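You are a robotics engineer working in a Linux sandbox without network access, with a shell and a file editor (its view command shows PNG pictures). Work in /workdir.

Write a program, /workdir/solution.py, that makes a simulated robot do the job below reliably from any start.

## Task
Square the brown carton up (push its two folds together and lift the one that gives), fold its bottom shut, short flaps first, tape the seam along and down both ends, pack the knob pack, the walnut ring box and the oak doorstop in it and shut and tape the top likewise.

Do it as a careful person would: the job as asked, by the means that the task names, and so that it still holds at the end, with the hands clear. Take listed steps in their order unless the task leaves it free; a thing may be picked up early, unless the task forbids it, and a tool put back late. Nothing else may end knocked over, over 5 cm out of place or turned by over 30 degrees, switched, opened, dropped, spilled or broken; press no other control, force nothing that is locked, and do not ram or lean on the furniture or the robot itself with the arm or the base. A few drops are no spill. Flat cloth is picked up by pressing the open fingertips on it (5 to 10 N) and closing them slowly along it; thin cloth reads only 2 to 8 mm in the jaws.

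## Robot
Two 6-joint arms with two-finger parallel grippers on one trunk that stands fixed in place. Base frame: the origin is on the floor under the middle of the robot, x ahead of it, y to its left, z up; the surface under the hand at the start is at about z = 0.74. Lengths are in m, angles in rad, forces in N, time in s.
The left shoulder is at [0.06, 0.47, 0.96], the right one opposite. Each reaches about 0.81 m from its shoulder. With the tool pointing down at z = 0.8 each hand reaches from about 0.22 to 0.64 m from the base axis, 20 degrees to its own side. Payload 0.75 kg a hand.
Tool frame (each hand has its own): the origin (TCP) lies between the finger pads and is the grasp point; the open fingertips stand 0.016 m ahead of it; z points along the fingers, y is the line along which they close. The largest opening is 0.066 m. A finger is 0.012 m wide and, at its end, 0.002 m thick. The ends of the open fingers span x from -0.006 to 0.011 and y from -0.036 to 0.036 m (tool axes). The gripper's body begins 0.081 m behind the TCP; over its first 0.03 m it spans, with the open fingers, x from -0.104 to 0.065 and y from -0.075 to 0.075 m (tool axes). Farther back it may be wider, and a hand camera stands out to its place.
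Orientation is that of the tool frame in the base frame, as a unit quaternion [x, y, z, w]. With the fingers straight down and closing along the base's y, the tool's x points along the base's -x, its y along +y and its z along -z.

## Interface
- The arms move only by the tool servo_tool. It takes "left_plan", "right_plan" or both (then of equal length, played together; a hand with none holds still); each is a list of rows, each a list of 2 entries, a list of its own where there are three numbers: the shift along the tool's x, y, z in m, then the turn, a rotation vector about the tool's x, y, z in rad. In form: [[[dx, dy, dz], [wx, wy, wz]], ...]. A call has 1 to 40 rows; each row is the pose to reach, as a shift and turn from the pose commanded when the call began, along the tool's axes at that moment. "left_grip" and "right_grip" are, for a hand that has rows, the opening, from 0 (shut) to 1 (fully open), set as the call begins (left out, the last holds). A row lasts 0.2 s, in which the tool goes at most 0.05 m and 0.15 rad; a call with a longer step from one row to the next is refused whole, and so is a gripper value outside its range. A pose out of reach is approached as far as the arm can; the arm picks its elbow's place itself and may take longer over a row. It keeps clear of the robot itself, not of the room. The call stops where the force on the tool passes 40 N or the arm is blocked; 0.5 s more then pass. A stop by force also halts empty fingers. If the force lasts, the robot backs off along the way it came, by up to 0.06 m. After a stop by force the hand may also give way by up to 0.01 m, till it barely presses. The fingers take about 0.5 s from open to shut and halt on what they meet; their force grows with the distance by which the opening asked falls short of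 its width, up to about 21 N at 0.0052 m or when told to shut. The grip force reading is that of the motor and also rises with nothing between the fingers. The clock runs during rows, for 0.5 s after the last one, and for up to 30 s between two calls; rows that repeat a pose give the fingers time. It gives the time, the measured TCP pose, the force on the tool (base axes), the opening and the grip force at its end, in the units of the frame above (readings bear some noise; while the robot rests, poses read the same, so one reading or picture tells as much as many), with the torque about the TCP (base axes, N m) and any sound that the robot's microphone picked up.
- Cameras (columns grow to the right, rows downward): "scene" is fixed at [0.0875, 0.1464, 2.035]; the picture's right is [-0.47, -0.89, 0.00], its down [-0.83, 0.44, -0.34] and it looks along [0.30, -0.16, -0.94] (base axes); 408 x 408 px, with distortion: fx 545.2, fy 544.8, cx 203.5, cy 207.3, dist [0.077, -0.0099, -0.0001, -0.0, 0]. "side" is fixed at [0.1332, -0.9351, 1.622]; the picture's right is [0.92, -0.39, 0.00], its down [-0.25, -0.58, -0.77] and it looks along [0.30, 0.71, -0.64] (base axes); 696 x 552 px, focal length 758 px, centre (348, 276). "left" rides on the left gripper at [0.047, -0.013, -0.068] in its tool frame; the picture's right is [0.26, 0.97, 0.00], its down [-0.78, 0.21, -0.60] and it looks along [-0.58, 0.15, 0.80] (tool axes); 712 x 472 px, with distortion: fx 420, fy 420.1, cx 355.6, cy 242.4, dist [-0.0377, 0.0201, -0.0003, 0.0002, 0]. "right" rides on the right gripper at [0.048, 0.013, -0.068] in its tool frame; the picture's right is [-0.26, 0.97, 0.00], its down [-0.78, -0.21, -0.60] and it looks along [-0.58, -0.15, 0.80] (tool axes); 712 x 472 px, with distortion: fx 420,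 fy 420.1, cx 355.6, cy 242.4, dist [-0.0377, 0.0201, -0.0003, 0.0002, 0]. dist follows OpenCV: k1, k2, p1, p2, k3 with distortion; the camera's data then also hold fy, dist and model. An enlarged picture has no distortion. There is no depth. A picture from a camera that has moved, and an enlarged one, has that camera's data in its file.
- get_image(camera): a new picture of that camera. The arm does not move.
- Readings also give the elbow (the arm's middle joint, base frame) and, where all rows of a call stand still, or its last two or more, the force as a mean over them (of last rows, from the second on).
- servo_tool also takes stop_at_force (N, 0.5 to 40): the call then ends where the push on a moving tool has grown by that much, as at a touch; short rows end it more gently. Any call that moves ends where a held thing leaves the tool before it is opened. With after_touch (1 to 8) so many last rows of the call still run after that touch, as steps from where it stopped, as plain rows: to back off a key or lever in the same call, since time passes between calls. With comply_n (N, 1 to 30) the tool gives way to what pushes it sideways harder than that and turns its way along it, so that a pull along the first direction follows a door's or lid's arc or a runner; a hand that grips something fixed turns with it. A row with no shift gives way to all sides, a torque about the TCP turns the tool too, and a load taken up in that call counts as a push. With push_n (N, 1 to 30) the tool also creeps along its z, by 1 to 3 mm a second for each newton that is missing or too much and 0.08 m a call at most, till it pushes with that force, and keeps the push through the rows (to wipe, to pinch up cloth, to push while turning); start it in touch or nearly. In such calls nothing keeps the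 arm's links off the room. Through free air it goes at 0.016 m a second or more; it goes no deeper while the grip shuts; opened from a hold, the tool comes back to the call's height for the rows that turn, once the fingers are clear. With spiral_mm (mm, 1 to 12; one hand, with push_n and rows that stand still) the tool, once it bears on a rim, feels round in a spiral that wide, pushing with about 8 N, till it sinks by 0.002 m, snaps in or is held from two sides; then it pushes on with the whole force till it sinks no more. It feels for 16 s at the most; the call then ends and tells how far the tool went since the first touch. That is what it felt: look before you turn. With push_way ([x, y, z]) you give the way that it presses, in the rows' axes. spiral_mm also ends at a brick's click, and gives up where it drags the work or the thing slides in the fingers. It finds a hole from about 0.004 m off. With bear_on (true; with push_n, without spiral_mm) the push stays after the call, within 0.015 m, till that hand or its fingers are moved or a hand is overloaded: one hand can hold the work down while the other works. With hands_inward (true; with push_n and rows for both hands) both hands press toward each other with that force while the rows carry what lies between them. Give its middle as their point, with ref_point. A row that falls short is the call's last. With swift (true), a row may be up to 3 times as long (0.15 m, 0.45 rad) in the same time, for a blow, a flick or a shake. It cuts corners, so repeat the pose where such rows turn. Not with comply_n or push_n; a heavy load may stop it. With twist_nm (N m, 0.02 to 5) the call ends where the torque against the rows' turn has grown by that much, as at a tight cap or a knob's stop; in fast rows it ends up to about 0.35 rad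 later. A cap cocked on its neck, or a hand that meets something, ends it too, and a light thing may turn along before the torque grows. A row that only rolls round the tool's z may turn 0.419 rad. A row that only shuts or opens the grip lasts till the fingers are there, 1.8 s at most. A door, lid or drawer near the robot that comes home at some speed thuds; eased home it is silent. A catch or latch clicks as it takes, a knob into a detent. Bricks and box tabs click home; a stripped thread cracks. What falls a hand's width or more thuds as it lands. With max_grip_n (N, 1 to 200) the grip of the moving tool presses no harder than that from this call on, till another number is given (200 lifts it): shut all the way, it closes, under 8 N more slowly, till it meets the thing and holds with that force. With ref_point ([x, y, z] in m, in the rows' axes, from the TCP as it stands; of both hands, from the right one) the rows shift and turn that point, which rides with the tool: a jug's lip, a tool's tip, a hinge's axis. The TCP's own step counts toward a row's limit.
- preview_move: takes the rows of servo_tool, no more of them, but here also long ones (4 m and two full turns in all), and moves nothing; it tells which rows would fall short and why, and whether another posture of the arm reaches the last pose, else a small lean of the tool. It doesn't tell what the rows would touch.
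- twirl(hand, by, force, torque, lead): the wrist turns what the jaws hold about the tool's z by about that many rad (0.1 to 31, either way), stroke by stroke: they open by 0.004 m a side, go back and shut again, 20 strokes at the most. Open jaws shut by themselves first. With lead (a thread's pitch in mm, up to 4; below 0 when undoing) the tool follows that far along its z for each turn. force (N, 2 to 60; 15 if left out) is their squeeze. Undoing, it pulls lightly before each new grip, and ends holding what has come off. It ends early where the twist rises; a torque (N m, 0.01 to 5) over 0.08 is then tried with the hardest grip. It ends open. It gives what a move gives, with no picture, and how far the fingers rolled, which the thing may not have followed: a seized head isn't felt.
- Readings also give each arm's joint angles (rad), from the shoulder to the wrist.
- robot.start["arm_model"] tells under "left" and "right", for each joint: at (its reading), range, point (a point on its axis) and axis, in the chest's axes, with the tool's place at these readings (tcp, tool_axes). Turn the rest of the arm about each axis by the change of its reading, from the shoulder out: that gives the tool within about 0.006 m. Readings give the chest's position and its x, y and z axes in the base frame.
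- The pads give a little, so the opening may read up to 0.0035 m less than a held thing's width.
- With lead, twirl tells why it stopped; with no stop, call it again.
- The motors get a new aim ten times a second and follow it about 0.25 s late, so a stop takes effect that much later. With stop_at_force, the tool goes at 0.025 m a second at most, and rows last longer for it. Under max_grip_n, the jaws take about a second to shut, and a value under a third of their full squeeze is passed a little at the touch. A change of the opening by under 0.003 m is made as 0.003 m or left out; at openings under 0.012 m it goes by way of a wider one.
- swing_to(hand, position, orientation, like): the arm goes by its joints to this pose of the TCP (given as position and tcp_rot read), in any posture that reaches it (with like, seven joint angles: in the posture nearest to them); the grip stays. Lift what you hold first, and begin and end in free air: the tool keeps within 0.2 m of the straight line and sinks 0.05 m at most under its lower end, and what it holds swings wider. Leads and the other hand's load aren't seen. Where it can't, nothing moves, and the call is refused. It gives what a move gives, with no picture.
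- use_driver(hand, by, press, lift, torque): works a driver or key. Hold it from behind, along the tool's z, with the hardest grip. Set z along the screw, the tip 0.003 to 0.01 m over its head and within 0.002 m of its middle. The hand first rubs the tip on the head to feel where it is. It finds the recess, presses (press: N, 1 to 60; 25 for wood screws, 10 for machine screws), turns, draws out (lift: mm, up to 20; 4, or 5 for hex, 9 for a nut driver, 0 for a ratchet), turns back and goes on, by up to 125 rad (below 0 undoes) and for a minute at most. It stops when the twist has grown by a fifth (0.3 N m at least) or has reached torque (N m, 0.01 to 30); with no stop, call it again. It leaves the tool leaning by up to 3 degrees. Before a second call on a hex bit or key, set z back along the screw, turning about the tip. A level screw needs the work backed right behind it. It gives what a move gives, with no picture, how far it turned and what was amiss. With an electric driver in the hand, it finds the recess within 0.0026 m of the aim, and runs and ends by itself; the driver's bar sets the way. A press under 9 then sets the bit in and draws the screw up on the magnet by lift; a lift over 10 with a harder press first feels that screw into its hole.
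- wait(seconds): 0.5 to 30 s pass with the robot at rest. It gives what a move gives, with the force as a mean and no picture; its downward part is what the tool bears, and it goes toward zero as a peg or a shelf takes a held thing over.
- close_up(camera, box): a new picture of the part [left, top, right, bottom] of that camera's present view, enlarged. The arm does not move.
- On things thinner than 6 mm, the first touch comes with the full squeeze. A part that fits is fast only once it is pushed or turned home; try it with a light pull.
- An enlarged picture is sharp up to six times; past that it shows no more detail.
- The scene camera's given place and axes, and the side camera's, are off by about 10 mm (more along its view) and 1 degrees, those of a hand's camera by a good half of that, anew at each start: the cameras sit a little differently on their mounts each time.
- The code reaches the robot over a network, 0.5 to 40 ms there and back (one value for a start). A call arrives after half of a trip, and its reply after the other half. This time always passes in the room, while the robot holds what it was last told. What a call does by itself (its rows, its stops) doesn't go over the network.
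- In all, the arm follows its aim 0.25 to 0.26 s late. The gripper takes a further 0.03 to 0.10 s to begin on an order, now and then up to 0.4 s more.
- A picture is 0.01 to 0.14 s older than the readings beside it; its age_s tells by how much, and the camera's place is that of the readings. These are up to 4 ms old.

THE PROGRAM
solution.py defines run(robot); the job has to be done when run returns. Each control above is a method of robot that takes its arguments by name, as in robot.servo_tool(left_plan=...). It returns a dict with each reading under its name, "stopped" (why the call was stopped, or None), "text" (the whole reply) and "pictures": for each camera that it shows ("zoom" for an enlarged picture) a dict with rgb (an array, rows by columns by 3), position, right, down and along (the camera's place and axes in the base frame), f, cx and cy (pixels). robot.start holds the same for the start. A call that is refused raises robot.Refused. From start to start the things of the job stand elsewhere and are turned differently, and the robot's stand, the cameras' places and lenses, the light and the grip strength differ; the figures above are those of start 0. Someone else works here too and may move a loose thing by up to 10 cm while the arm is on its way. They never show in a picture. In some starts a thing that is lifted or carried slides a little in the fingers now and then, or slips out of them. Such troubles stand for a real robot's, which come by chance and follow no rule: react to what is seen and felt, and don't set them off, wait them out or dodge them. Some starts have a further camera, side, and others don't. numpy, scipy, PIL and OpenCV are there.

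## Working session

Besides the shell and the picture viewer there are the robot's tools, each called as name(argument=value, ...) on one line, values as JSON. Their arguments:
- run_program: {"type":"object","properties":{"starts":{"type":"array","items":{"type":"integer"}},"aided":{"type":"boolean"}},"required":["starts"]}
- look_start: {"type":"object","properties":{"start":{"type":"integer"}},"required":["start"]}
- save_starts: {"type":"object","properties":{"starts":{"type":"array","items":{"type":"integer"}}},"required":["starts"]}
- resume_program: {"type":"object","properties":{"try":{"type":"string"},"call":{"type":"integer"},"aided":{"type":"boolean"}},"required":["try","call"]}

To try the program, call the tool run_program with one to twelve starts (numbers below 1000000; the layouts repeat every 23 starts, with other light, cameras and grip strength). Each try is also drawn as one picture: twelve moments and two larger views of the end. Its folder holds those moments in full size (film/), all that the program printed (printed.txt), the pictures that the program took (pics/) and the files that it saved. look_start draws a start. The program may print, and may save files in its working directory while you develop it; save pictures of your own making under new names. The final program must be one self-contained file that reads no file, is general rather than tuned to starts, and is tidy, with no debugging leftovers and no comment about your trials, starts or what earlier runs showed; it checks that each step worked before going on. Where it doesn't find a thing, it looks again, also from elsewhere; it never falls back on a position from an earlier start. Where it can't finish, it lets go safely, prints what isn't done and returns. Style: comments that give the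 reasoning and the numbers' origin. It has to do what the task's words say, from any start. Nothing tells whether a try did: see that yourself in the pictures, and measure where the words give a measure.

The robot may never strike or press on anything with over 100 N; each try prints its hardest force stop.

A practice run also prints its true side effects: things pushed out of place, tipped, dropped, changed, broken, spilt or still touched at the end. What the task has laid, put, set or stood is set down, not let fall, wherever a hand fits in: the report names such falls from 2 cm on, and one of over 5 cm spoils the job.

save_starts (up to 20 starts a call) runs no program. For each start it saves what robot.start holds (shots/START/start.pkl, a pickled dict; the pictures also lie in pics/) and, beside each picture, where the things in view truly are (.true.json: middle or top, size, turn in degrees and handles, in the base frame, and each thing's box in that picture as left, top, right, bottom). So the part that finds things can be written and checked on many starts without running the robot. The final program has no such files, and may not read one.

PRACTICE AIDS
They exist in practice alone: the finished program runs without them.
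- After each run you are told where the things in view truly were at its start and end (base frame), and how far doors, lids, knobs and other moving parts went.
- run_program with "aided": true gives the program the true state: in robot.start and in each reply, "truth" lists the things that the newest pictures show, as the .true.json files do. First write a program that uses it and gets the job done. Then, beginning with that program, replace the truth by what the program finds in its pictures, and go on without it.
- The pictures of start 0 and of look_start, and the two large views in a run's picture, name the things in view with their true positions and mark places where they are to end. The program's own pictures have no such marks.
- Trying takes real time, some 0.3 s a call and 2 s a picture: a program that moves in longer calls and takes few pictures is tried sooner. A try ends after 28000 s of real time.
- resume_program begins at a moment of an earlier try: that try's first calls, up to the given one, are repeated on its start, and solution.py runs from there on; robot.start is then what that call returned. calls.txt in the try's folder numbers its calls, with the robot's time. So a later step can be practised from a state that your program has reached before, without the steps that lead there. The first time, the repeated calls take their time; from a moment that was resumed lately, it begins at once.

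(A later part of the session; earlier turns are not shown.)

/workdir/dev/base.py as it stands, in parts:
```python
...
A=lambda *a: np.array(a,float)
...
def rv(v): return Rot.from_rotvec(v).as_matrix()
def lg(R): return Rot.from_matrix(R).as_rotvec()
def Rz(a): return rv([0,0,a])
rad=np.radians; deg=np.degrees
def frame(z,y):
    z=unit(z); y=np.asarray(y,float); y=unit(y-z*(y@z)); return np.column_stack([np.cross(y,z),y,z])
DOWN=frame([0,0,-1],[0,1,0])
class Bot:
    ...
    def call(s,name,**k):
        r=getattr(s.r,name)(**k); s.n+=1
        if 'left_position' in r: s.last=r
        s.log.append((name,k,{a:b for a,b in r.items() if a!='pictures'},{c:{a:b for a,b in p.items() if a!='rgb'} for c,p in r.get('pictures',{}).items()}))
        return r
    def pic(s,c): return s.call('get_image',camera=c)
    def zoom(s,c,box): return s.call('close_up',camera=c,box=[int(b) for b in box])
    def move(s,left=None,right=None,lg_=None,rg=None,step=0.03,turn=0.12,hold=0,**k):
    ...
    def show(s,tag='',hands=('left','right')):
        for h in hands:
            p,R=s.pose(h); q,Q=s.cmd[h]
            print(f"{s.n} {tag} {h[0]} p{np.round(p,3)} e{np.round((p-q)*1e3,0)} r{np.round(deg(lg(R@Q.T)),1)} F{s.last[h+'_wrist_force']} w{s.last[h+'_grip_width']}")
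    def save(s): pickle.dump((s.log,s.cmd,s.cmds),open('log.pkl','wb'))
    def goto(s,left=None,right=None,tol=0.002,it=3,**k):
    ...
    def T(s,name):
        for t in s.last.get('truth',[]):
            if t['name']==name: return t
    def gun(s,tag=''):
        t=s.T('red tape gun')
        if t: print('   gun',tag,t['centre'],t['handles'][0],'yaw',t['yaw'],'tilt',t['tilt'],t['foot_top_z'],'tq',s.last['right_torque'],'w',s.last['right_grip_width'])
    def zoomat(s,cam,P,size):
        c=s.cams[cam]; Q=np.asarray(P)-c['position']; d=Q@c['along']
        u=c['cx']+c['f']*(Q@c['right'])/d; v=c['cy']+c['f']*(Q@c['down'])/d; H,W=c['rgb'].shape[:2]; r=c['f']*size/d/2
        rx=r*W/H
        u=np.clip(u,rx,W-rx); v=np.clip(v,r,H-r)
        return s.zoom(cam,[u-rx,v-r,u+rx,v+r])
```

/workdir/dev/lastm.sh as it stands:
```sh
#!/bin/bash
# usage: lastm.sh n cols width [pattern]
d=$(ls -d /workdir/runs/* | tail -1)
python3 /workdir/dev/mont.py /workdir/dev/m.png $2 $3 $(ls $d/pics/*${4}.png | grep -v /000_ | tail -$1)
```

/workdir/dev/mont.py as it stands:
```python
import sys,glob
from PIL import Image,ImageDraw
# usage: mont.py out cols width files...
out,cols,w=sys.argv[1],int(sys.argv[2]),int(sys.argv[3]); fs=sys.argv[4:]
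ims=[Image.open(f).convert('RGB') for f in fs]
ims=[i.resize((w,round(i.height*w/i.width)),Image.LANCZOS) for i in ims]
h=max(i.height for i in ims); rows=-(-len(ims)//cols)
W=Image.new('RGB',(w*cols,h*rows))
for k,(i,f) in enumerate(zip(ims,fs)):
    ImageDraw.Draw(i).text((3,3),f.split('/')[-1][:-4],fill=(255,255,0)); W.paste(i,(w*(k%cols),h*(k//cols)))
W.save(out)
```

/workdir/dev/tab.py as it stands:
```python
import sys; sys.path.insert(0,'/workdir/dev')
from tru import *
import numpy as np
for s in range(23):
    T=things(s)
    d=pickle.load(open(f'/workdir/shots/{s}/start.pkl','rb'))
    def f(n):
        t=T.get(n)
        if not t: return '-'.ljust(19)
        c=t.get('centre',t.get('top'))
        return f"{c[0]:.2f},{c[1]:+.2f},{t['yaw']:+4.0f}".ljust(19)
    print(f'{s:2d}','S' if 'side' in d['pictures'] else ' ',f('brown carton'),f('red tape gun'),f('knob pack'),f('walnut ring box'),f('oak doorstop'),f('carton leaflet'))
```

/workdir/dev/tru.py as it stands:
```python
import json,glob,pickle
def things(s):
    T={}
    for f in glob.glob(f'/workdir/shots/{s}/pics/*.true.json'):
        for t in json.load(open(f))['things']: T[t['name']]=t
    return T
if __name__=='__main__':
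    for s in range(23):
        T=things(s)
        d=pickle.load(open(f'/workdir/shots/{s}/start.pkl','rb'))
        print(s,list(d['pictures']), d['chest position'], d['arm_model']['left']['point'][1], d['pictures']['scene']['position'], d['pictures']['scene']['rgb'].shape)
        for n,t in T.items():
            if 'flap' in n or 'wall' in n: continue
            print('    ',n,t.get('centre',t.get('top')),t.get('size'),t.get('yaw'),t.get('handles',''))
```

View /workdir/dev/m.png

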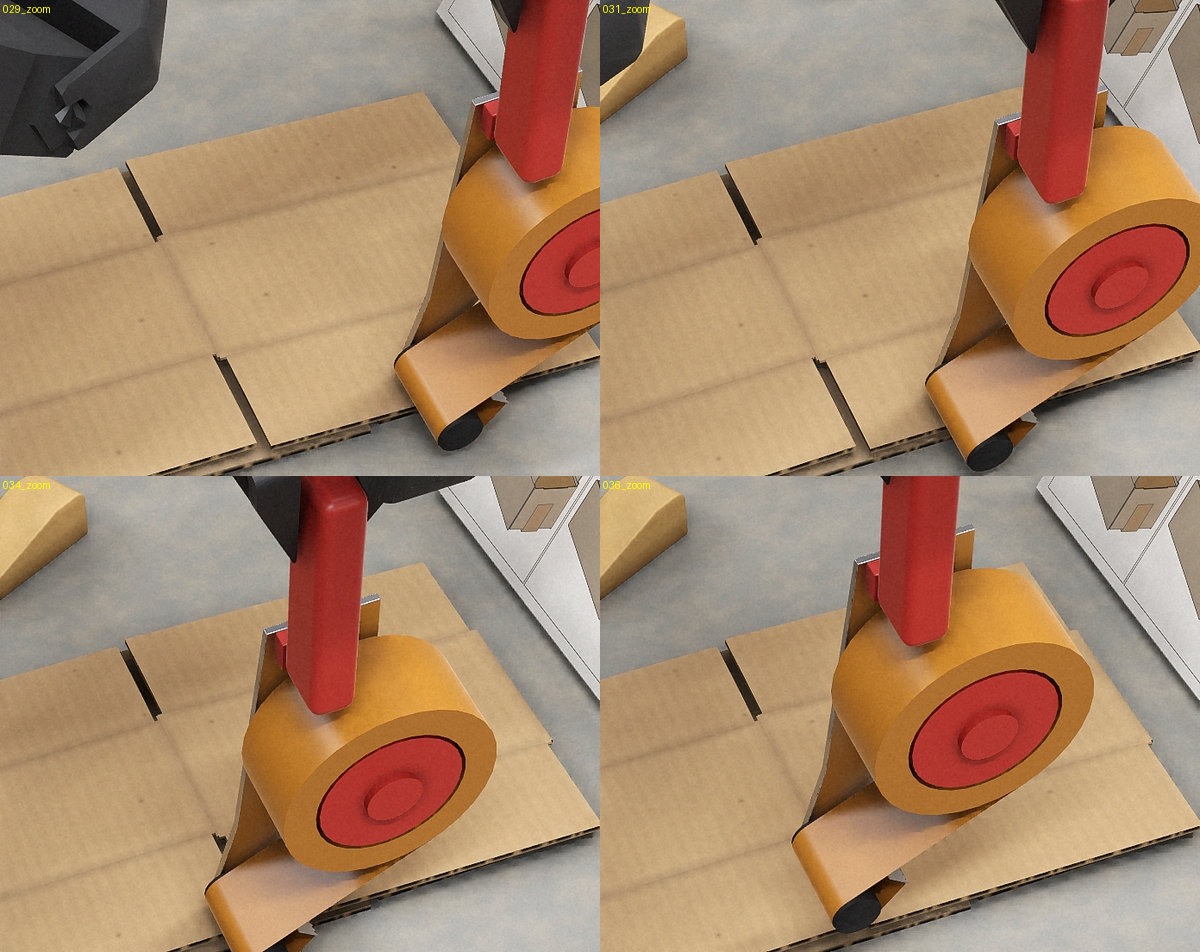

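```bash
cd /workdir; cat > dev/kin.py <<'E'
SH={'left':A(0.06,0.47,0.96),'right':A(0.06,-0.47,0.96)}
SG={'left':-1,'right':1}
L1,L2,L3,BEND=0.3059,0.300,0.1997,0.1974
LIM=np.array([[-3.05,3.05],[-1.815,1.2217],[0.035,3.106],[-3.05,3.05],[-1.83,2.199],[-3.05,3.05]])
def Ry(a): return rv([0,a,0])
def Rx(a): return rv([a,0,0])
TOOL0=np.array([[0,0,1],[0,1,0],[-1,0,0.]])
def fk(h,q,full=False):
    g=SG[h]; R=Rz(g*q[0]); e=SH[h]+R@Ry(q[1]+BEND)@A(0,0,L1)
    R=R@Ry(q[1]+q[2]-np.pi/2); w=e+R@A(L2,0,0)
    R=R@Rx(g*q[3])@Ry(q[4])@Rx(g*q[5])@TOOL0
    return (w+R[:,2]*L3,R,e,w) if full else (w+R[:,2]*L3,R)
def wrap(a): return (a+np.pi)%(2*np.pi)-np.pi
def ik(h,p,R,like=None):
    g=SG[h]; w=p-R[:,2]*L3-SH[h]; d=np.linalg.norm(w)
    if d>L1+L2-1e-4: return None
    az=np.arctan2(w[1],w[0]); el=np.arctan2(w[2],np.hypot(w[0],w[1]))
    a1=np.arccos((L1**2+d*d-L2**2)/(2*L1*d)); a2=np.arccos((L2**2+d*d-L1**2)/(2*L2*d))
    q1=np.pi/2-el-a1-BEND; pit=a2-el; q2=pit+np.pi/2-q1
    M=(Rz(az)@Ry(pit)).T@R@TOOL0.T
    b=np.arccos(np.clip(M[0,0],-1,1)); a=np.arctan2(M[1,0],-M[2,0]); c=np.arctan2(M[0,1],M[0,2])
    S=[A(g*az,q1,q2,g*a,b,g*c),A(g*az,q1,q2,g*wrap(a+np.pi),-b,g*wrap(c+np.pi))]
    like=np.zeros(6) if like is None else like
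    for s in S:
        s[3]=like[3]+wrap(s[3]-like[3]); s[5]=like[5]+wrap(s[5]-like[5])
    return min(S,key=lambda s:abs(s[3]-like[3]))
def joints(r,h): return np.delete(np.array(r[h+'_joint angles'],float),2)
def reach(h,p,R): return np.linalg.norm(p-R[:,2]*L3-SH[h])
E
cat > dev/mk.sh <<'E'
#!/bin/bash
cat /workdir/dev/base.py /workdir/dev/kin.py "$@" > /workdir/solution.py
E
cat dev/base.py dev/kin.py > /tmp/k.py; cat >> /tmp/k.py <<'E'
import glob
for f in['runs/007_start0/log.pkl','runs/006_start0/log.pkl']:
  L=pickle.load(open(f,'rb'))[0]
  for n,k,r,_ in L[::3]:
    if 'left_position' not in r: continue
    for h in['right','left'][:2 if n==L[0][0] and r is L[0][2] else 1]:
        q=joints(r,h); p,R=fk(h,q); P=np.array(r[h+'_position']); Q=Rot.from_quat(r[h+'_tcp_rot']).as_matrix()
        print(h,q,np.round((p-P)*1e3,1),np.round(deg(lg(R@Q.T)),1),np.round(ik(h,P,Q,q)-q,3), np.round(P-Q[:,2]*L3,3))
E
python3 /tmp/k.py
cat > dev/e5.py <<'E'
def run(robot):
    b=Bot(robot,('007_start0',17))
    def d(*v,**k):
        r=b.move(right=(b.cmd['right'][0]+A(*v),None),**k); b.show(str(v),['right']); b.gun(); print('   ',b.T('brown carton')['centre'])
        if 'sound' in r['text']: print([l for l in r['text'].split('\n') if 'sound' in l])
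    Z=lambda: b.zoomat('side',(0.38,-0.115,0.79),0.25)
    b.move(right=(b.cmd['right'][0]+A(0,0,0.02),None))
    b.move(right=(b.cmd['right'][0]+A(-0.08,0.19,0),rv([-0.15,0,0])@b.cmd['right'][1]))
    b.pic('side')
    d(0,0,-0.03,step=0.005,hold=2)
    d(0,0,-0.012,step=0.005,hold=2); Z()
    d(-0.03,0,0,step=0.005,hold=2); Z()
    d(-0.05,0,0,step=0.005,hold=2); Z()
    d(0,0,0.05,step=0.005,hold=2); Z()
    b.save()
E
dev/mk.sh dev/e5.py
```

```text
right [-0.089  0.117  2.229  0.023  0.785 -0.351] [0.4 0.1 0.2] [-0.  -0.1 -0.1] [-0.     0.001  0.    -0.     0.001 -0.001] [ 0.368 -0.498  1.041]
left [0.897 0.255 1.246 0.003 1.665 0.894] [ 0.3 -0.2  0. ] [-0.   0.1  0. ] [ 0.001 -0.002  0.002 -0.002 -0.001  0.   ] [0.33  0.132 1.256]
right [-0.091  0.328  2.264  0.019  0.548 -0.358] [ 0.6 -0.   0.1] [-0.2 -0.   0.1] [-0.002 -0.001  0.002  0.005 -0.001 -0.004] [ 0.368 -0.499  0.969]
right [-0.021  0.255  1.169  0.01   1.738 -0.26 ] [ 0.5 -0.2 -0. ] [-0.1  0.   0.1] [-0.    -0.002  0.003  0.001 -0.002  0.002] [ 0.49  -0.479  1.279]
right [-0.021  0.262  1.157  0.012  1.747 -0.26 ] [ 0.4 -0.2  0. ] [-0.1  0.   0. ] [ 0.    -0.002  0.003  0.001 -0.001  0.001] [ 0.492 -0.479  1.28 ]
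right [0.344 0.545 0.859 0.002 1.749 1.92 ] [ 0.3  0.3 -0.7] [0.1 0.1 0.2] [ 0.001 -0.002  0.001 -0.003  0.     0.004] [ 0.533 -0.3    1.236]
right [-0.086  0.024  2.159  0.016  0.951 -0.339] [ 0.3 -0.1  0.2] [-0.1  0.1  0.1] [-0.001 -0.001  0.002  0.001 -0.003 -0.   ] [ 0.371 -0.497  1.086]
left [0.897 0.255 1.246 0.003 1.665 0.894] [ 0.3 -0.2  0. ] [-0.   0.1  0. ] [ 0.001 -0.002  0.002 -0.002 -0.001  0.   ] [0.33  0.132 1.256]
right [-0.358  0.37   2.707  2.475  0.78  -3.06 ] [ 0.7 -0.5 -0.1] [-0.1 -0.1 -0. ] [-0.    -0.001  0.002 -0.002  0.001  0.002] [ 0.232 -0.534  0.919]
right [-0.361  0.382  2.704  2.471  0.787 -3.061] [ 0.4 -0.4  0.1] [-0.1  0.  -0. ] [ 0.     0.001  0.001  0.001  0.002 -0.001] [ 0.232 -0.535  0.916]
```

resume_program(try="007_start0", call=17, aided=true)

```text
start 0: the program ran to its end; ended at 41 s after 12 calls; force stops 0; side effects: parcel gun is still touched; picture: runs/010_start0/film.png
truly, at the start (base frame, m): brown carton middle [0.391, -0.112, 0.742], turned -2.0 degrees; knob pack middle [0.325, 0.195, 0.756], turned -173.0 degrees; brown carton inside top [0.39, -0.154, 0.808], turned -2.0 degrees; walnut ring box middle [0.596, 0.178, 0.759], turned -127.0 degrees; oak doorstop middle [0.393, 0.102, 0.757], turned 30.0 degrees; brown carton left bottom flap middle [0.359, -0.188, 0.748], turned to 0.0 degrees (shut 90.0, open 0.0); brown carton front bottom flap middle [0.388, -0.193, 0.742], turned to 0.0 degrees (shut 90.0, open 0.0); brown carton left wall middle [0.361, -0.111, 0.748], turned to 2.0 degrees (shut 90.0, open 0.0); brown carton back bottom flap middle [0.518, -0.197, 0.75], turned to 0.0 degrees (shut 90.0, open 0.0); brown carton left top flap middle [0.364, -0.033, 0.748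], turned to 0.0 degrees (shut 90.0, open 0.0); brown carton back wall middle [0.521, -0.116, 0.75], turned to 178.0 degrees (shut 90.0, open 0.0); brown carton front top flap middle [0.394, -0.03, 0.742], turned to 0.0 degrees (shut 90.0, open 0.0); brown carton right bottom flap middle [0.549, -0.194, 0.744], turned to -0.0 degrees (shut 90.0, open 0.0); brown carton back top flap middle [0.524, -0.035, 0.75], turned to 0.0 degrees (shut 90.0, open 0.0); red tape gun middle [0.455, -0.46, 0.769], turned 14.0 degrees; carton leaflet middle [0.754, -0.148, 0.873], turned -90.0 degrees
truly, at the end (base frame, m): brown carton middle [0.391, -0.112, 0.742], turned -2.0 degrees; knob pack middle [0.325, 0.195, 0.756], turned -173.0 degrees; brown carton inside top [0.39, -0.154, 0.808], turned -2.0 degrees; walnut ring box middle [0.596, 0.178, 0.759], turned -127.0 degrees; oak doorstop middle [0.393, 0.102, 0.757], turned 30.0 degrees; red tape gun middle [0.408, -0.171, 0.953], turned 65.0 degrees; brown carton left bottom flap middle [0.359, -0.188, 0.748], turned to 0.4 degrees (shut 90.0, open 0.0); brown carton left wall middle [0.361, -0.111, 0.748], turned to 2.0 degrees (shut 90.0, open 0.0); brown carton front bottom flap middle [0.388, -0.193, 0.742], turned to 0.0 degrees (shut 90.0, open 0.0); brown carton back bottom flap middle [0.518, -0.197, 0.75], turned to 0.6 degrees (shut 90.0, open 0.0); brown carton left top flap middle [0.364, -0.033, 0.748], turned to 0.0 degrees (shut 90.0, open 0.0); brown carton back wall middle [0.521, -0.116, 0.75], turned to 178.0 degrees (shut 90.0, open 0.0); brown carton front top flap middle [0.394, -0.03, 0.742], turned to -0.0 degrees (shut 90.0, open 0.0); brown carton right bottom flap middle [0.549, -0.194, 0.744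], turned to -0.1 degrees (shut 90.0, open 0.0); brown carton back top flap middle [0.524, -0.035, 0.75], turned to 0.0 degrees (shut 90.0, open 0.0); carton leaflet middle [0.754, -0.148, 0.873], turned -90.0 degrees
truly, parts that move: brown carton left bottom flap turns from 90 (shut) to 0 (open) degrees: 0 at the start, 0 to 0.5 on the way, 0.4 at the end; brown carton front bottom flap turns from 90 (shut) to 0 (open) degrees: 0 at the start, 0 to 0 on the way, 0 at the end; brown carton left wall turns from 90 (shut) to 0 (open) degrees: 2 at the start, 2 to 2 on the way, 2 at the end; brown carton back bottom flap turns from 90 (shut) to 0 (open) degrees: 0 at the start, 0 to 0.6 on the way, 0.6 at the end; brown carton left top flap turns from 90 (shut) to 0 (open) degrees: 0 at the start, 0 to 0 on the way, 0 at the end; brown carton back wall turns from 90 (shut) to 0 (open) degrees: 178 at the start, 178 to 178 on the way, 178 at the end; brown carton front top flap turns from 90 (shut) to 0 (open) degrees: 0 at the start, 0 to 0 on the way, -0 at the end; brown carton right bottom flap turns from 90 (shut) to 0 (open) degrees: -0 at the start, -0.1 to -0 on the way, -0.1 at the end
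21 (0, 0, -0.03) r p[ 0.474 -0.17   1.025] e[ 26. -62. -17.] r[1.4 1.9 0.1] F[-1.2, -1.6, -7.0] w0.0218
   gun  [0.488, -0.171, 0.906] [0.471, -0.174, 0.999] yaw 97.0 tilt 92 [0.751, 1.06] tq [-0.04, 0.14, 0.05] w 0.0218
    [0.391, -0.112, 0.742]
22 (0, 0, -0.012) r p[ 0.475 -0.169  1.025] e[ 27. -61.  -5.] r[ 2.4  0.8 -0.1] F[5.4, 2.6, 3.2] w0.0218
   gun  [0.491, -0.168, 0.906] [0.472, -0.172, 0.999] yaw 74.0 tilt 92 [0.751, 1.061] tq [-0.13, 0.36, 0.03] w 0.0218
    [0.391, -0.112, 0.742]
24 (-0.03, 0, 0) r p[ 0.45  -0.172  1.025] e[ 32. -64.  -5.] r[ 2.5  0.2 -0.3] F[7.5, 5.4, 3.8] w0.0218
   gun  [0.467, -0.17, 0.907] [0.447, -0.174, 1.0] yaw 52.0 tilt 92 [0.75, 1.063] tq [-0.04, -0.03, 0.01] w 0.0218
    [0.391, -0.112, 0.742]
26 (-0.05, 0, 0) r p[ 0.398 -0.169  1.023] e[ 30. -61.  -7.] r[ 2.1  0.6 -0.2] F[5.2, 4.3, 2.2] w0.0218
   gun  [0.413, -0.168, 0.905] [0.394, -0.171, 0.998] yaw 58.0 tilt 92 [0.749, 1.06] tq [-0.08, 0.15, 0.09] w 0.0218
    [0.391, -0.112, 0.742]
28 (0, 0, 0.05) r p[ 0.394 -0.172  1.072] e[ 25. -64.  -8.] r[ 2.   0.8 -0.4] F[-3.6, -3.2, -7.4] w0.0218
   gun  [0.408, -0.171, 0.953] [0.39, -0.174, 1.047] yaw 65.0 tilt 92 [0.798, 1.109] tq [0.03, 0.02, -0.04] w 0.0218
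    [0.391, -0.112, 0.742]
```

```bash
cd /workdir; dev/lastm.sh 4 2 500
```

```text
(no output)
```

View /workdir/dev/m.png

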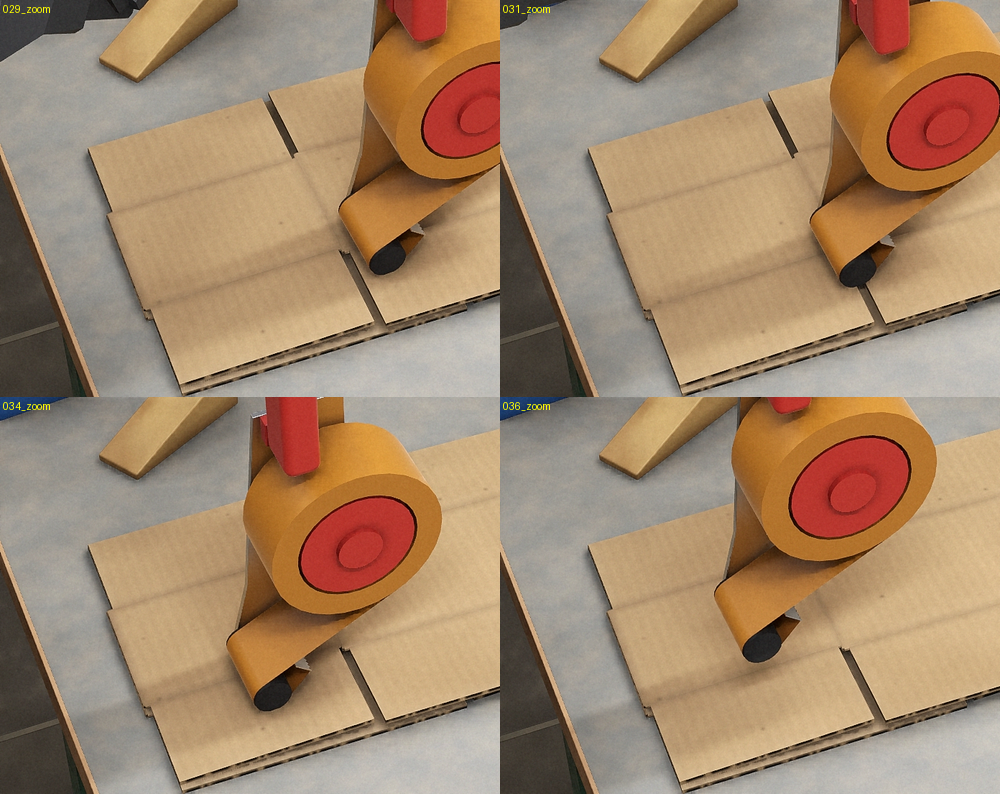

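```bash
cd /workdir; cat > dev/e6.py <<'E'
def run(robot):
    b=Bot(robot)
    b.move(right=(A(0.25,-0.35,1.05),DOWN))
    for box in([105,75,175,145],[165,50,235,120],[205,30,275,100],[110,120,180,190],[165,90,235,160],[205,70,275,140]):
        b.zoom('scene',box)
E
dev/mk.sh dev/e6.py
```

```text
(no output)
```

run_program(starts=[0])

```text
start 0: the program ran to its end; ended at 2 s after 7 calls; force stops 0; side effects: none; picture: runs/011_start0/film.png
truly, at the start (base frame, m): brown carton middle [0.391, -0.112, 0.742], turned -2.0 degrees; knob pack middle [0.325, 0.195, 0.756], turned -173.0 degrees; brown carton inside top [0.39, -0.154, 0.808], turned -2.0 degrees; walnut ring box middle [0.596, 0.178, 0.759], turned -127.0 degrees; oak doorstop middle [0.393, 0.102, 0.757], turned 30.0 degrees; brown carton left bottom flap middle [0.359, -0.188, 0.748], turned to 0.0 degrees (shut 90.0, open 0.0); brown carton front bottom flap middle [0.388, -0.193, 0.742], turned to 0.0 degrees (shut 90.0, open 0.0); brown carton left wall middle [0.361, -0.111, 0.748], turned to 2.0 degrees (shut 90.0, open 0.0); brown carton back bottom flap middle [0.518, -0.197, 0.75], turned to 0.0 degrees (shut 90.0, open 0.0); brown carton left top flap middle [0.364, -0.033, 0.748], turned to 0.0 degrees (shut 90.0, open 0.0); brown carton back wall middle [0.521, -0.116, 0.75], turned to 178.0 degrees (shut 90.0, open 0.0); brown carton front top flap middle [0.394, -0.03, 0.742], turned to 0.0 degrees (shut 90.0, open 0.0); brown carton right bottom flap middle [0.549, -0.194, 0.744], turned to -0.0 degrees (shut 90.0, open 0.0); brown carton back top flap middle [0.524, -0.035, 0.75], turned to 0.0 degrees (shut 90.0, open 0.0); red tape gun middle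 [0.455, -0.46, 0.769], turned 14.0 degrees; carton leaflet middle [0.754, -0.148, 0.873], turned -90.0 degrees
truly, at the end (base frame, m): brown carton middle [0.391, -0.112, 0.742], turned -2.0 degrees; knob pack middle [0.325, 0.195, 0.756], turned -173.0 degrees; brown carton inside top [0.39, -0.154, 0.808], turned -2.0 degrees; walnut ring box middle [0.596, 0.178, 0.759], turned -127.0 degrees; oak doorstop middle [0.393, 0.102, 0.757], turned 30.0 degrees; brown carton left top flap middle [0.364, -0.033, 0.748], turned to 0.0 degrees (shut 90.0, open 0.0); brown carton left bottom flap middle [0.359, -0.188, 0.748], turned to 0.0 degrees (shut 90.0, open 0.0); brown carton front top flap middle [0.394, -0.03, 0.742], turned to 0.0 degrees (shut 90.0, open 0.0); brown carton front bottom flap middle [0.388, -0.193, 0.742], turned to 0.0 degrees (shut 90.0, open 0.0); red tape gun middle [0.455, -0.46, 0.769], turned 14.0 degrees; brown carton left wall middle [0.361, -0.111, 0.748], turned to 2.0 degrees (shut 90.0, open 0.0); brown carton back top flap middle [0.524, -0.035, 0.75], turned to 0.0 degrees (shut 90.0, open 0.0); brown carton back bottom flap middle [0.518, -0.197, 0.75], turned to 0.0 degrees (shut 90.0, open 0.0); brown carton back wall middle [0.521, -0.116, 0.75], turned to 178.0 degrees (shut 90.0, open 0.0)
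truly, parts that move: brown carton left bottom flap turns from 90 (shut) to 0 (open) degrees: 0 at the start, 0 to 0 on the way, 0 at the end; brown carton front bottom flap turns from 90 (shut) to 0 (open) degrees: 0 at the start, 0 to 0 on the way, 0 at the end; brown carton left wall turns from 90 (shut) to 0 (open) degrees: 2 at the start, 2 to 2 on the way, 2 at the end; brown carton back bottom flap turns from 90 (shut) to 0 (open) degrees: 0 at the start, 0 to 0 on the way, 0 at the end; brown carton left top flap turns from 90 (shut) to 0 (open) degrees: 0 at the start, 0 to 0 on the way, 0 at the end; brown carton back wall turns from 90 (shut) to 0 (open) degrees: 178 at the start, 178 to 178 on the way, 178 at the end; brown carton front top flap turns from 90 (shut) to 0 (open) degrees: 0 at the start, 0 to 0 on the way, 0 at the end; brown carton right bottom flap turns from 90 (shut) to 0 (open) degrees: -0 at the start, -0 to -0 on the way, -0 at the end
```

```bash
cd /workdir; dev/lastm.sh 6 3 408
```

```text
(no output)
```

View /workdir/dev/m.png

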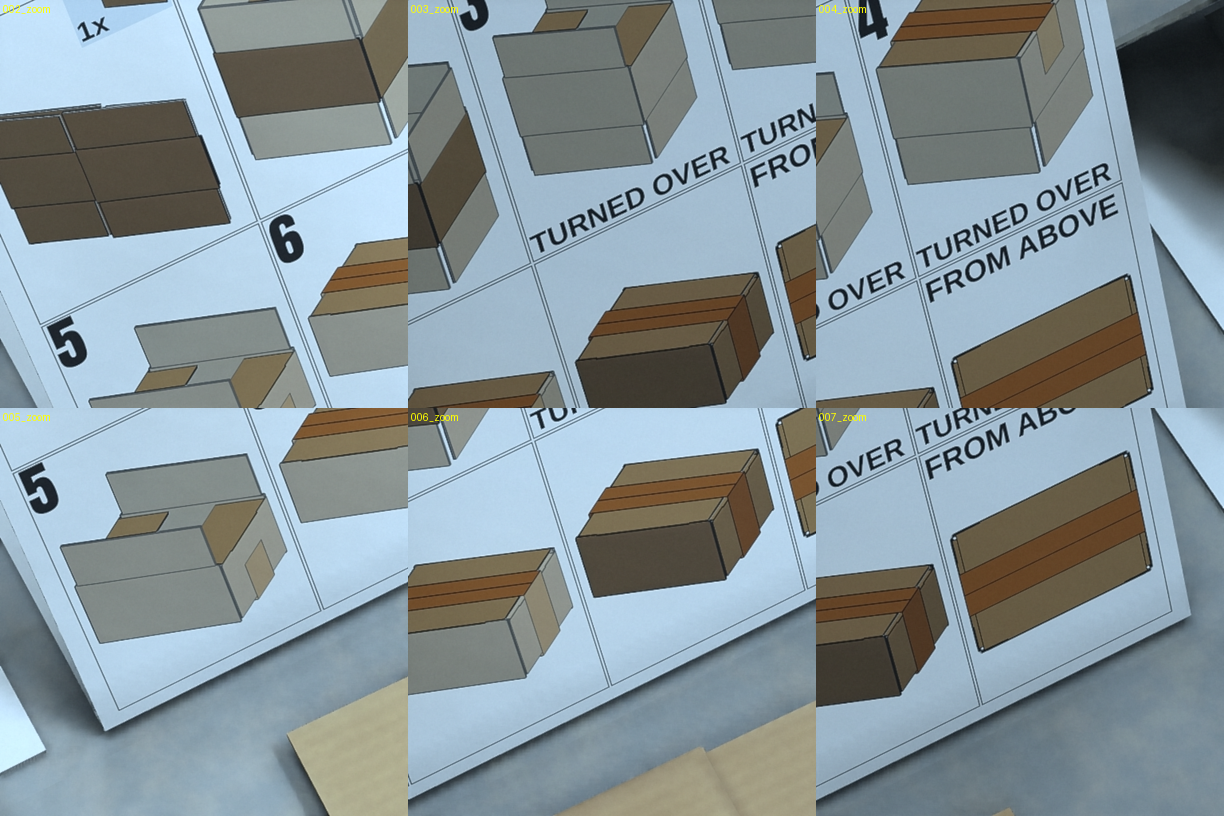

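```bash
cd /workdir
cat >> dev/base.py <<'E'
    def car(s,tag=''):
        T={t['name'].replace('brown carton','').strip():t for t in s.last.get('truth',[]) if 'brown carton' in t['name']}
        c=T.get(''); w=T.get('left wall') or {}
        print('   car',tag,c and (c['centre'],c['yaw'],c['tilt']),'wall',w.get('now'),' '.join(''.join(x[0] for x in n.split()[:2])+f"={t['now']:.0f}" for n,t in sorted(T.items(),key=lambda a:a[0].split()[1:]+[a[0]]) if 'flap' in n))
E
python3 -c "
import sys; sys.path.insert(0,'dev')
from tru import *
for n,t in things(13).items(): print(n,t.get('centre'),t.get('yaw'),t.get('pivot'))"
cat > dev/e7.py <<'E'
START=13
def run(robot):
    b=Bot(robot)
    c=A(0.39,-0.09,0.74); t=rad(45)
    RL=frame([0,-np.sin(t),-np.cos(t)],[1,0,0]); RR=frame([0,np.sin(t),-np.cos(t)],[-1,0,0])
    tip=lambda p,R:(p-R[:,2]*0.016,R)
    print(RL,RR)
    l=c+A(0,0.095,0); r=c+A(0,-0.225,0)
    print(ik('left',*tip(l,RL)),ik('right',*tip(r,RR)))
    b.move(left=tip(l+A(0,0.02,0.12),RL),right=tip(r+A(0,-0.02,0.12),RR),lg_=0,rg=0)
    b.goto(left=tip(l+A(0,0.02,0.03),RL),right=tip(r+A(0,-0.02,0.03),RR)); b.show('pre')
    b.pic('side')
    for i in range(4):
        b.move(left=(b.cmd['left'][0]+A(0,0,-0.009),None),right=(b.cmd['right'][0]+A(0,0,-0.009),None),step=0.005,hold=1); b.show('dn')
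    b.pic('side'); b.pic('left'); b.pic('right')
    b.save()
E
dev/mk.sh dev/e7.py
```

```text
brown carton [0.39, -0.09, 0.742] -90.0 None
knob pack [0.55, 0.005, 0.756] 97.0 None
brown carton inside None -90.0 None
walnut ring box [0.393, 0.183, 0.759] 20.0 None
oak doorstop [0.466, 0.117, 0.757] 88.0 None
brown carton front bottom flap [0.309, -0.09, 0.742] None [0.342, -0.09, 0.742]
brown carton left bottom flap [0.313, -0.06, 0.748] None [0.346, -0.06, 0.748]
brown carton back bottom flap [0.309, -0.22, 0.75] None [0.342, -0.22, 0.75]
brown carton left wall [0.39, -0.06, 0.748] None [0.39, -0.125, 0.748]
brown carton back wall [0.39, -0.22, 0.75] None [0.39, -0.315, 0.748]
brown carton left top flap [0.467, -0.06, 0.748] None [0.434, -0.06, 0.748]
brown carton front top flap [0.471, -0.09, 0.742] None [0.438, -0.09, 0.742]
brown carton back top flap [0.471, -0.22, 0.75] None [0.438, -0.22, 0.75]
red tape gun [0.434, -0.461, 0.769] 10.0 None
carton leaflet [0.719, -0.155, 0.873] -90.0 None
```

run_program(starts=[13], aided=true)

```text
start 13: the program ran to its end; ended at 12 s after 12 calls; force stops 0; side effects: none; picture: runs/012_start13/film.png
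truly, at the start (base frame, m): brown carton middle [0.39, -0.09, 0.742], turned -90.0 degrees; knob pack middle [0.55, 0.005, 0.756], turned 97.0 degrees; brown carton inside top [0.348, -0.09, 0.808], turned -90.0 degrees; walnut ring box middle [0.393, 0.183, 0.759], turned 20.0 degrees; oak doorstop middle [0.466, 0.117, 0.757], turned 88.0 degrees; brown carton front bottom flap middle [0.309, -0.09, 0.742], turned to 0.0 degrees (shut 90.0, open 0.0); brown carton left bottom flap middle [0.313, -0.06, 0.748], turned to 0.0 degrees (shut 90.0, open 0.0); brown carton back bottom flap middle [0.309, -0.22, 0.75], turned to 0.0 degrees (shut 90.0, open 0.0); brown carton left wall middle [0.39, -0.06, 0.748], turned to 2.0 degrees (shut 90.0, open 0.0); brown carton back wall middle [0.39, -0.22, 0.75], turned to 178.0 degrees (shut 90.0, open 0.0); brown carton left top flap middle [0.467, -0.06, 0.748], turned to 0.0 degrees (shut 90.0, open 0.0); brown carton front top flap middle [0.471, -0.09, 0.742], turned to 0.0 degrees (shut 90.0, open 0.0); brown carton back top flap middle [0.471, -0.22, 0.75], turned to 0.0 degrees (shut 90.0, open 0.0); red tape gun middle [0.434, -0.461, 0.769], turned 10.0 degrees; carton leaflet middle [0.719, -0.155, 0.873], turned -90.0 degrees
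truly, at the end (base frame, m): brown carton middle [0.39, -0.09, 0.742], turned -90.0 degrees; knob pack middle [0.55, 0.005, 0.756], turned 97.0 degrees; brown carton inside top [0.348, -0.09, 0.808], turned -90.0 degrees; walnut ring box middle [0.393, 0.183, 0.759], turned 20.0 degrees; oak doorstop middle [0.466, 0.117, 0.757], turned 88.0 degrees; brown carton left wall middle [0.39, -0.06, 0.748], turned to 2.0 degrees (shut 90.0, open 0.0); brown carton right wall middle [0.39, -0.25, 0.744], turned to 2.0 degrees (shut 90.0, open 0.0); brown carton left top flap middle [0.467, -0.06, 0.748], turned to 0.0 degrees (shut 90.0, open 0.0); brown carton left bottom flap middle [0.313, -0.06, 0.748], turned to 0.0 degrees (shut 90.0, open 0.0); brown carton right top flap middle [0.467, -0.25, 0.744], turned to -0.0 degrees (shut 90.0, open 0.0); brown carton right bottom flap middle [0.312, -0.25, 0.744], turned to -0.0 degrees (shut 90.0, open 0.0); brown carton back wall middle [0.39, -0.22, 0.75], turned to 178.0 degrees (shut 90.0, open 0.0); red tape gun middle [0.434, -0.461, 0.769], turned 10.0 degrees; brown carton front top flap middle [0.471, -0.09, 0.742], turned to 0.0 degrees (shut 90.0, open 0.0); brown carton front bottom flap middle [0.309, -0.09, 0.742], turned to 0.0 degrees (shut 90.0, open 0.0); brown carton back top flap middle [0.471, -0.22, 0.75], turned to 0.0 degrees (shut 90.0, open 0.0)
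truly, parts that move: brown carton front bottom flap turns from 90 (shut) to 0 (open) degrees: 0 at the start, 0 to 0 on the way, 0 at the end; brown carton left bottom flap turns from 90 (shut) to 0 (open) degrees: 0 at the start, 0 to 0 on the way, 0 at the end; brown carton back bottom flap turns from 90 (shut) to 0 (open) degrees: 0 at the start, 0 to 0 on the way, 0 at the end; brown carton left wall turns from 90 (shut) to 0 (open) degrees: 2 at the start, 2 to 2 on the way, 2 at the end; brown carton back wall turns from 90 (shut) to 0 (open) degrees: 178 at the start, 178 to 178 on the way, 178 at the end; brown carton left top flap turns from 90 (shut) to 0 (open) degrees: 0 at the start, 0 to 0 on the way, 0 at the end; brown carton front top flap turns from 90 (shut) to 0 (open) degrees: 0 at the start, 0 to 0 on the way, 0 at the end; brown carton back top flap turns from 90 (shut) to 0 (open) degrees: 0 at the start, 0 to 0 on the way, 0 at the end
[[ 0.      1.      0.    ]
 [ 0.7071  0.     -0.7071]
 [-0.7071  0.     -0.7071]] [[-0.     -1.      0.    ]
 [-0.7071  0.      0.7071]
 [-0.7071  0.     -0.7071]]
[ 0.7581  0.819   1.6177  1.4013  0.5479 -2.0144] [ 0.0075  0.6083  2.1602  1.2274  0.8495 -2.6347]
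4 pre l p[0.389 0.037 0.78 ] e[-3. -2.  2.] r[-0.2 -0.2 -0.5] F[-3.3, 2.0, 1.9] w0.0
4 pre r p[ 0.39  -0.345  0.78 ] e[-2.  7.  1.] r[1.  0.  0.6] F[-3.5, 0.8, 1.9] w0.0
6 dn l p[0.388 0.037 0.772] e[-4. -2.  2.] r[-0.2  0.3 -0.5] F[-4.4, 3.1, 2.3] w0.0
6 dn r p[ 0.389 -0.345  0.772] e[-3.  7.  2.] r[1.1 0.4 0.4] F[-2.7, 0.6, 2.4] w0.0
7 dn l p[0.389 0.037 0.764] e[-4. -1.  3.] r[-0.3  0.3 -0.4] F[-3.3, 2.9, 3.0] w0.0
7 dn r p[ 0.389 -0.345  0.764] e[-3.  7.  2.] r[1.  0.3 0.4] F[-2.5, 0.7, 3.0] w0.0
8 dn l p[0.39  0.036 0.757] e[-3. -3.  5.] r[-0.6  0.1 -0.4] F[-6.1, 5.1, 7.3] w0.0
8 dn r p[ 0.39  -0.345  0.757] e[-2.  7.  5.] r[1.3 0.2 0.2] F[-6.2, -3.7, 11.4] w0.0
9 dn l p[0.392 0.034 0.757] e[-0. -4. 14.] r[-1.5 -0.  -0.3] F[-10.5, 11.7, 17.1] w0.0
9 dn r p[ 0.391 -0.346  0.757] e[-1.  6. 13.] r[ 2.4 -0.2  0.3] F[-13.7, -8.1, 31.0] w0.0
```

```bash
cd /workdir; dev/lastm.sh 3 3 520
```

```text
(no output)
```

View /workdir/dev/m.png

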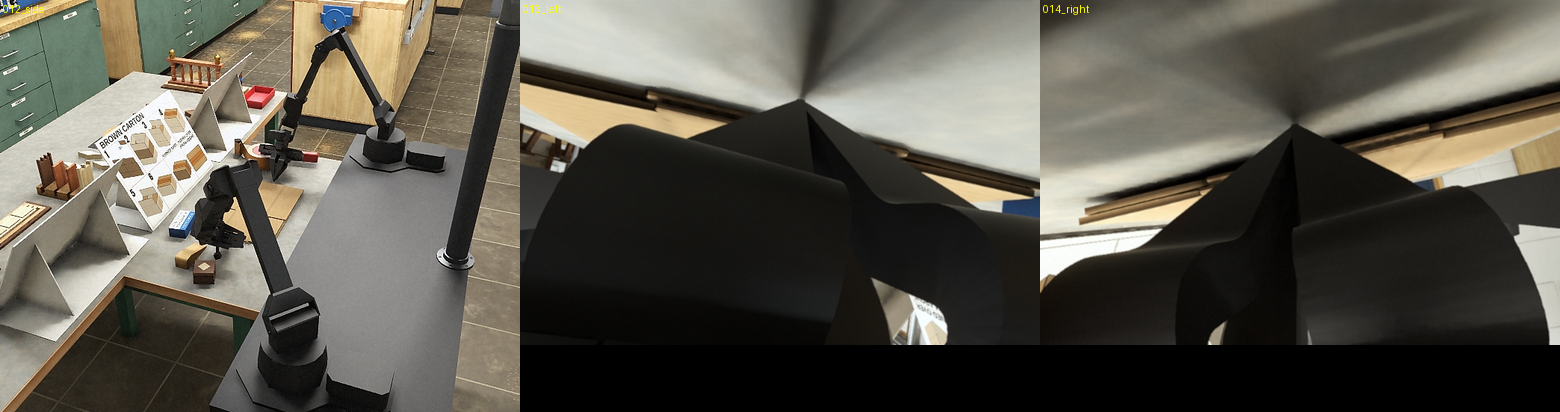

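```bash
cd /workdir; cat > dev/e8.py <<'E'
START=13
def run(robot):
    b=Bot(robot,('012_start13',8))
    b.pic('side')
    L,R=b.cmd['left'][0]+A(0,-0.018,0.003),b.cmd['right'][0]+A(0,0.016,0.003)
    b.move(left=(L,None),right=(R,None),step=0.005,hold=1); b.show('touch'); b.car()
    R=R+A(0,0.010,0)
    b.move(left=(L,None),right=(R,None),step=0.005,hold=1); b.show('press'); b.car()
    def arc(a): a=rad(a); return R+A(0,0.13*(1-np.cos(a)),0.13*np.sin(a))
    last=0
    for a in(10,25,50,90):
        b.move(right=[(arc(x),None) for x in np.arange(last+2.5,a+0.1,2.5)],hold=1); last=a; b.show(a); b.car()
        if a in(25,90): b.zoomat('side',(0.39,-0.15,0.80),0.45)
    b.move(right=(b.cmd['right'][0]+A(0,-0.08,0),None),step=0.01,hold=3); b.car('back'); b.pic('side'); b.car()
    b.call('wait',seconds=5); b.car('5s')
    b.save()
E
dev/mk.sh dev/e8.py
```

```text
(no output)
```

resume_program(try="012_start13", call=8, aided=true)

```text
start 13: the program ran to its end; ended at 32 s after 12 calls; force stops 0; side effects: parcel left is still touched; picture: runs/013_start13/film.png
truly, at the start (base frame, m): brown carton middle [0.39, -0.09, 0.742], turned -90.0 degrees; knob pack middle [0.55, 0.005, 0.756], turned 97.0 degrees; brown carton inside top [0.348, -0.09, 0.808], turned -90.0 degrees; walnut ring box middle [0.393, 0.183, 0.759], turned 20.0 degrees; oak doorstop middle [0.466, 0.117, 0.757], turned 88.0 degrees; brown carton front bottom flap middle [0.309, -0.09, 0.742], turned to 0.0 degrees (shut 90.0, open 0.0); brown carton left bottom flap middle [0.313, -0.06, 0.748], turned to 0.0 degrees (shut 90.0, open 0.0); brown carton back bottom flap middle [0.309, -0.22, 0.75], turned to 0.0 degrees (shut 90.0, open 0.0); brown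 carton left wall middle [0.39, -0.06, 0.748], turned to 2.0 degrees (shut 90.0, open 0.0); brown carton back wall middle [0.39, -0.22, 0.75], turned to 178.0 degrees (shut 90.0, open 0.0); brown carton left top flap middle [0.467, -0.06, 0.748], turned to 0.0 degrees (shut 90.0, open 0.0); brown carton front top flap middle [0.471, -0.09, 0.742], turned to 0.0 degrees (shut 90.0, open 0.0); brown carton back top flap middle [0.471, -0.22, 0.75], turned to 0.0 degrees (shut 90.0, open 0.0); red tape gun middle [0.434, -0.461, 0.769], turned 10.0 degrees; carton leaflet middle [0.719, -0.155, 0.873], turned -90.0 degrees
truly, at the end (base frame, m): brown carton middle [0.39, -0.087, 0.742], turned -90.0 degrees; knob pack middle [0.55, 0.005, 0.756], turned 97.0 degrees; brown carton inside top [0.348, -0.087, 0.808], turned -90.0 degrees; walnut ring box middle [0.393, 0.183, 0.759], turned 20.0 degrees; oak doorstop middle [0.466, 0.117, 0.757], turned 88.0 degrees; brown carton left wall middle [0.391, -0.057, 0.748], turned to 2.0 degrees (shut 90.0, open 0.0); brown carton left top flap middle [0.468, -0.057, 0.748], turned to 0.0 degrees (shut 90.0, open 0.0); brown carton left bottom flap middle [0.313, -0.057, 0.748], turned to 0.0 degrees (shut 90.0, open 0.0); brown carton front top flap middle [0.472, -0.087, 0.742], turned to 0.0 degrees (shut 90.0, open 0.0); brown carton front bottom flap middle [0.309, -0.087, 0.742], turned to 0.0 degrees (shut 90.0, open 0.0); brown carton back wall middle [0.39, -0.217, 0.75], turned to 178.0 degrees (shut 90.0, open 0.0); brown carton back top flap middle [0.471, -0.217, 0.75], turned to 0.0 degrees (shut 90.0, open 0.0); brown carton back bottom flap middle [0.308, -0.217, 0.75], turned to 0.0 degrees (shut 90.0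, open 0.0); red tape gun middle [0.434, -0.461, 0.769], turned 10.0 degrees; carton leaflet middle [0.719, -0.155, 0.873], turned -90.0 degrees; drawer leaflet middle [0.711, 0.3, 0.873], turned 90.0 degrees
truly, parts that move: brown carton front bottom flap turns from 90 (shut) to 0 (open) degrees: 0 at the start, 0 to 0 on the way, 0 at the end; brown carton left bottom flap turns from 90 (shut) to 0 (open) degrees: 0 at the start, 0 to 0 on the way, 0 at the end; brown carton back bottom flap turns from 90 (shut) to 0 (open) degrees: 0 at the start, 0 to 0 on the way, 0 at the end; brown carton left wall turns from 90 (shut) to 0 (open) degrees: 2 at the start, 2 to 2 on the way, 2 at the end; brown carton back wall turns from 90 (shut) to 0 (open) degrees: 178 at the start, 178 to 178 on the way, 178 at the end; brown carton left top flap turns from 90 (shut) to 0 (open) degrees: 0 at the start, 0 to 0 on the way, 0 at the end; brown carton front top flap turns from 90 (shut) to 0 (open) degrees: 0 at the start, 0 to 0 on the way, 0 at the end; brown carton back top flap turns from 90 (shut) to 0 (open) degrees: 0 at the start, 0 to 0 on the way, 0 at the end
10 touch l p[0.392 0.021 0.757] e[0. 1. 3.] r[-0.3 -0.  -0.1] F[-3.3, 4.2, 3.1] w0.0
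10 touch r p[ 0.392 -0.332  0.758] e[0. 4. 2.] r[ 1.  -0.1  0. ] F[-1.6, -0.4, 0.9] w0.0
   car  ([0.39, -0.09, 0.742], -90.0, 0) wall 2.0 bb=0 fb=0 lb=0 bt=0 ft=0 lt=0
11 press l p[0.393 0.021 0.757] e[1. 1. 3.] r[-0.3 -0.  -0.1] F[-4.3, 4.8, 2.7] w0.0
11 press r p[ 0.392 -0.323  0.758] e[0. 3. 2.] r[ 1.  -0.3 -0. ] F[-3.0, -2.7, 2.2] w0.0
   car  ([0.39, -0.086, 0.742], -90.0, 0) wall 2.0 bb=0 fb=0 lb=0 bt=0 ft=0 lt=0
12 10 l p[0.393 0.021 0.758] e[1. 1. 3.] r[-0.3 -0.  -0.1] F[-3.2, 3.1, 2.4] w0.0
12 10 r p[ 0.393 -0.321  0.775] e[ 1.  3. -3.] r[ 0.9  0.1 -0.1] F[2.7, -0.6, -3.3] w0.0
   car  ([0.39, -0.086, 0.742], -90.0, 0) wall 2.0 bb=0 fb=0 lb=0 bt=0 ft=0 lt=0
13 25 l p[0.393 0.021 0.758] e[1. 0. 3.] r[-0.3 -0.  -0.1] F[-3.3, 2.8, 1.5] w0.0
13 25 r p[ 0.394 -0.312  0.808] e[ 2.  2. -3.] r[ 0.8  0.1 -0.1] F[2.7, 0.6, -3.6] w0.0
   car  ([0.39, -0.086, 0.742], -90.0, 0) wall 2.0 bb=0 fb=0 lb=0 bt=0 ft=0 lt=0
15 50 l p[0.393 0.021 0.758] e[1. 0. 3.] r[-0.4 -0.1 -0. ] F[-2.1, 2.6, 2.3] w0.0
15 50 r p[ 0.389 -0.279  0.85 ] e[-3.  1. -5.] r[ 0.7  1.1 -0.1] F[-1.0, -1.0, -3.1] w0.0
   car  ([0.39, -0.086, 0.742], -90.0, 0) wall 2.0 bb=0 fb=0 lb=0 bt=0 ft=0 lt=0
16 90 l p[0.393 0.02  0.758] e[ 1. -0.  3.] r[-0.4 -0.1 -0. ] F[-2.3, 3.2, 2.4] w0.0
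16 90 r p[ 0.39  -0.198  0.886] e[-2. -1.  1.] r[0.4 0.1 0.2] F[-4.7, -2.2, 1.1] w0.0
   car  ([0.39, -0.087, 0.742], -90.0, 0) wall 2.0 bb=0 fb=0 lb=0 bt=0 ft=0 lt=0
   car back ([0.39, -0.087, 0.742], -90.0, 0) wall 2.0 bb=0 fb=0 lb=0 bt=0 ft=0 lt=0
   car  ([0.39, -0.087, 0.742], -90.0, 0) wall 2.0 bb=0 fb=0 lb=0 bt=0 ft=0 lt=0
   car 5s ([0.39, -0.087, 0.742], -90.0, 0) wall 2.0 bb=0 fb=0 lb=0 bt=0 ft=0 lt=0
```

```bash
cd /workdir; dev/lastm.sh 3 3 520
```

```text
(no output)
```

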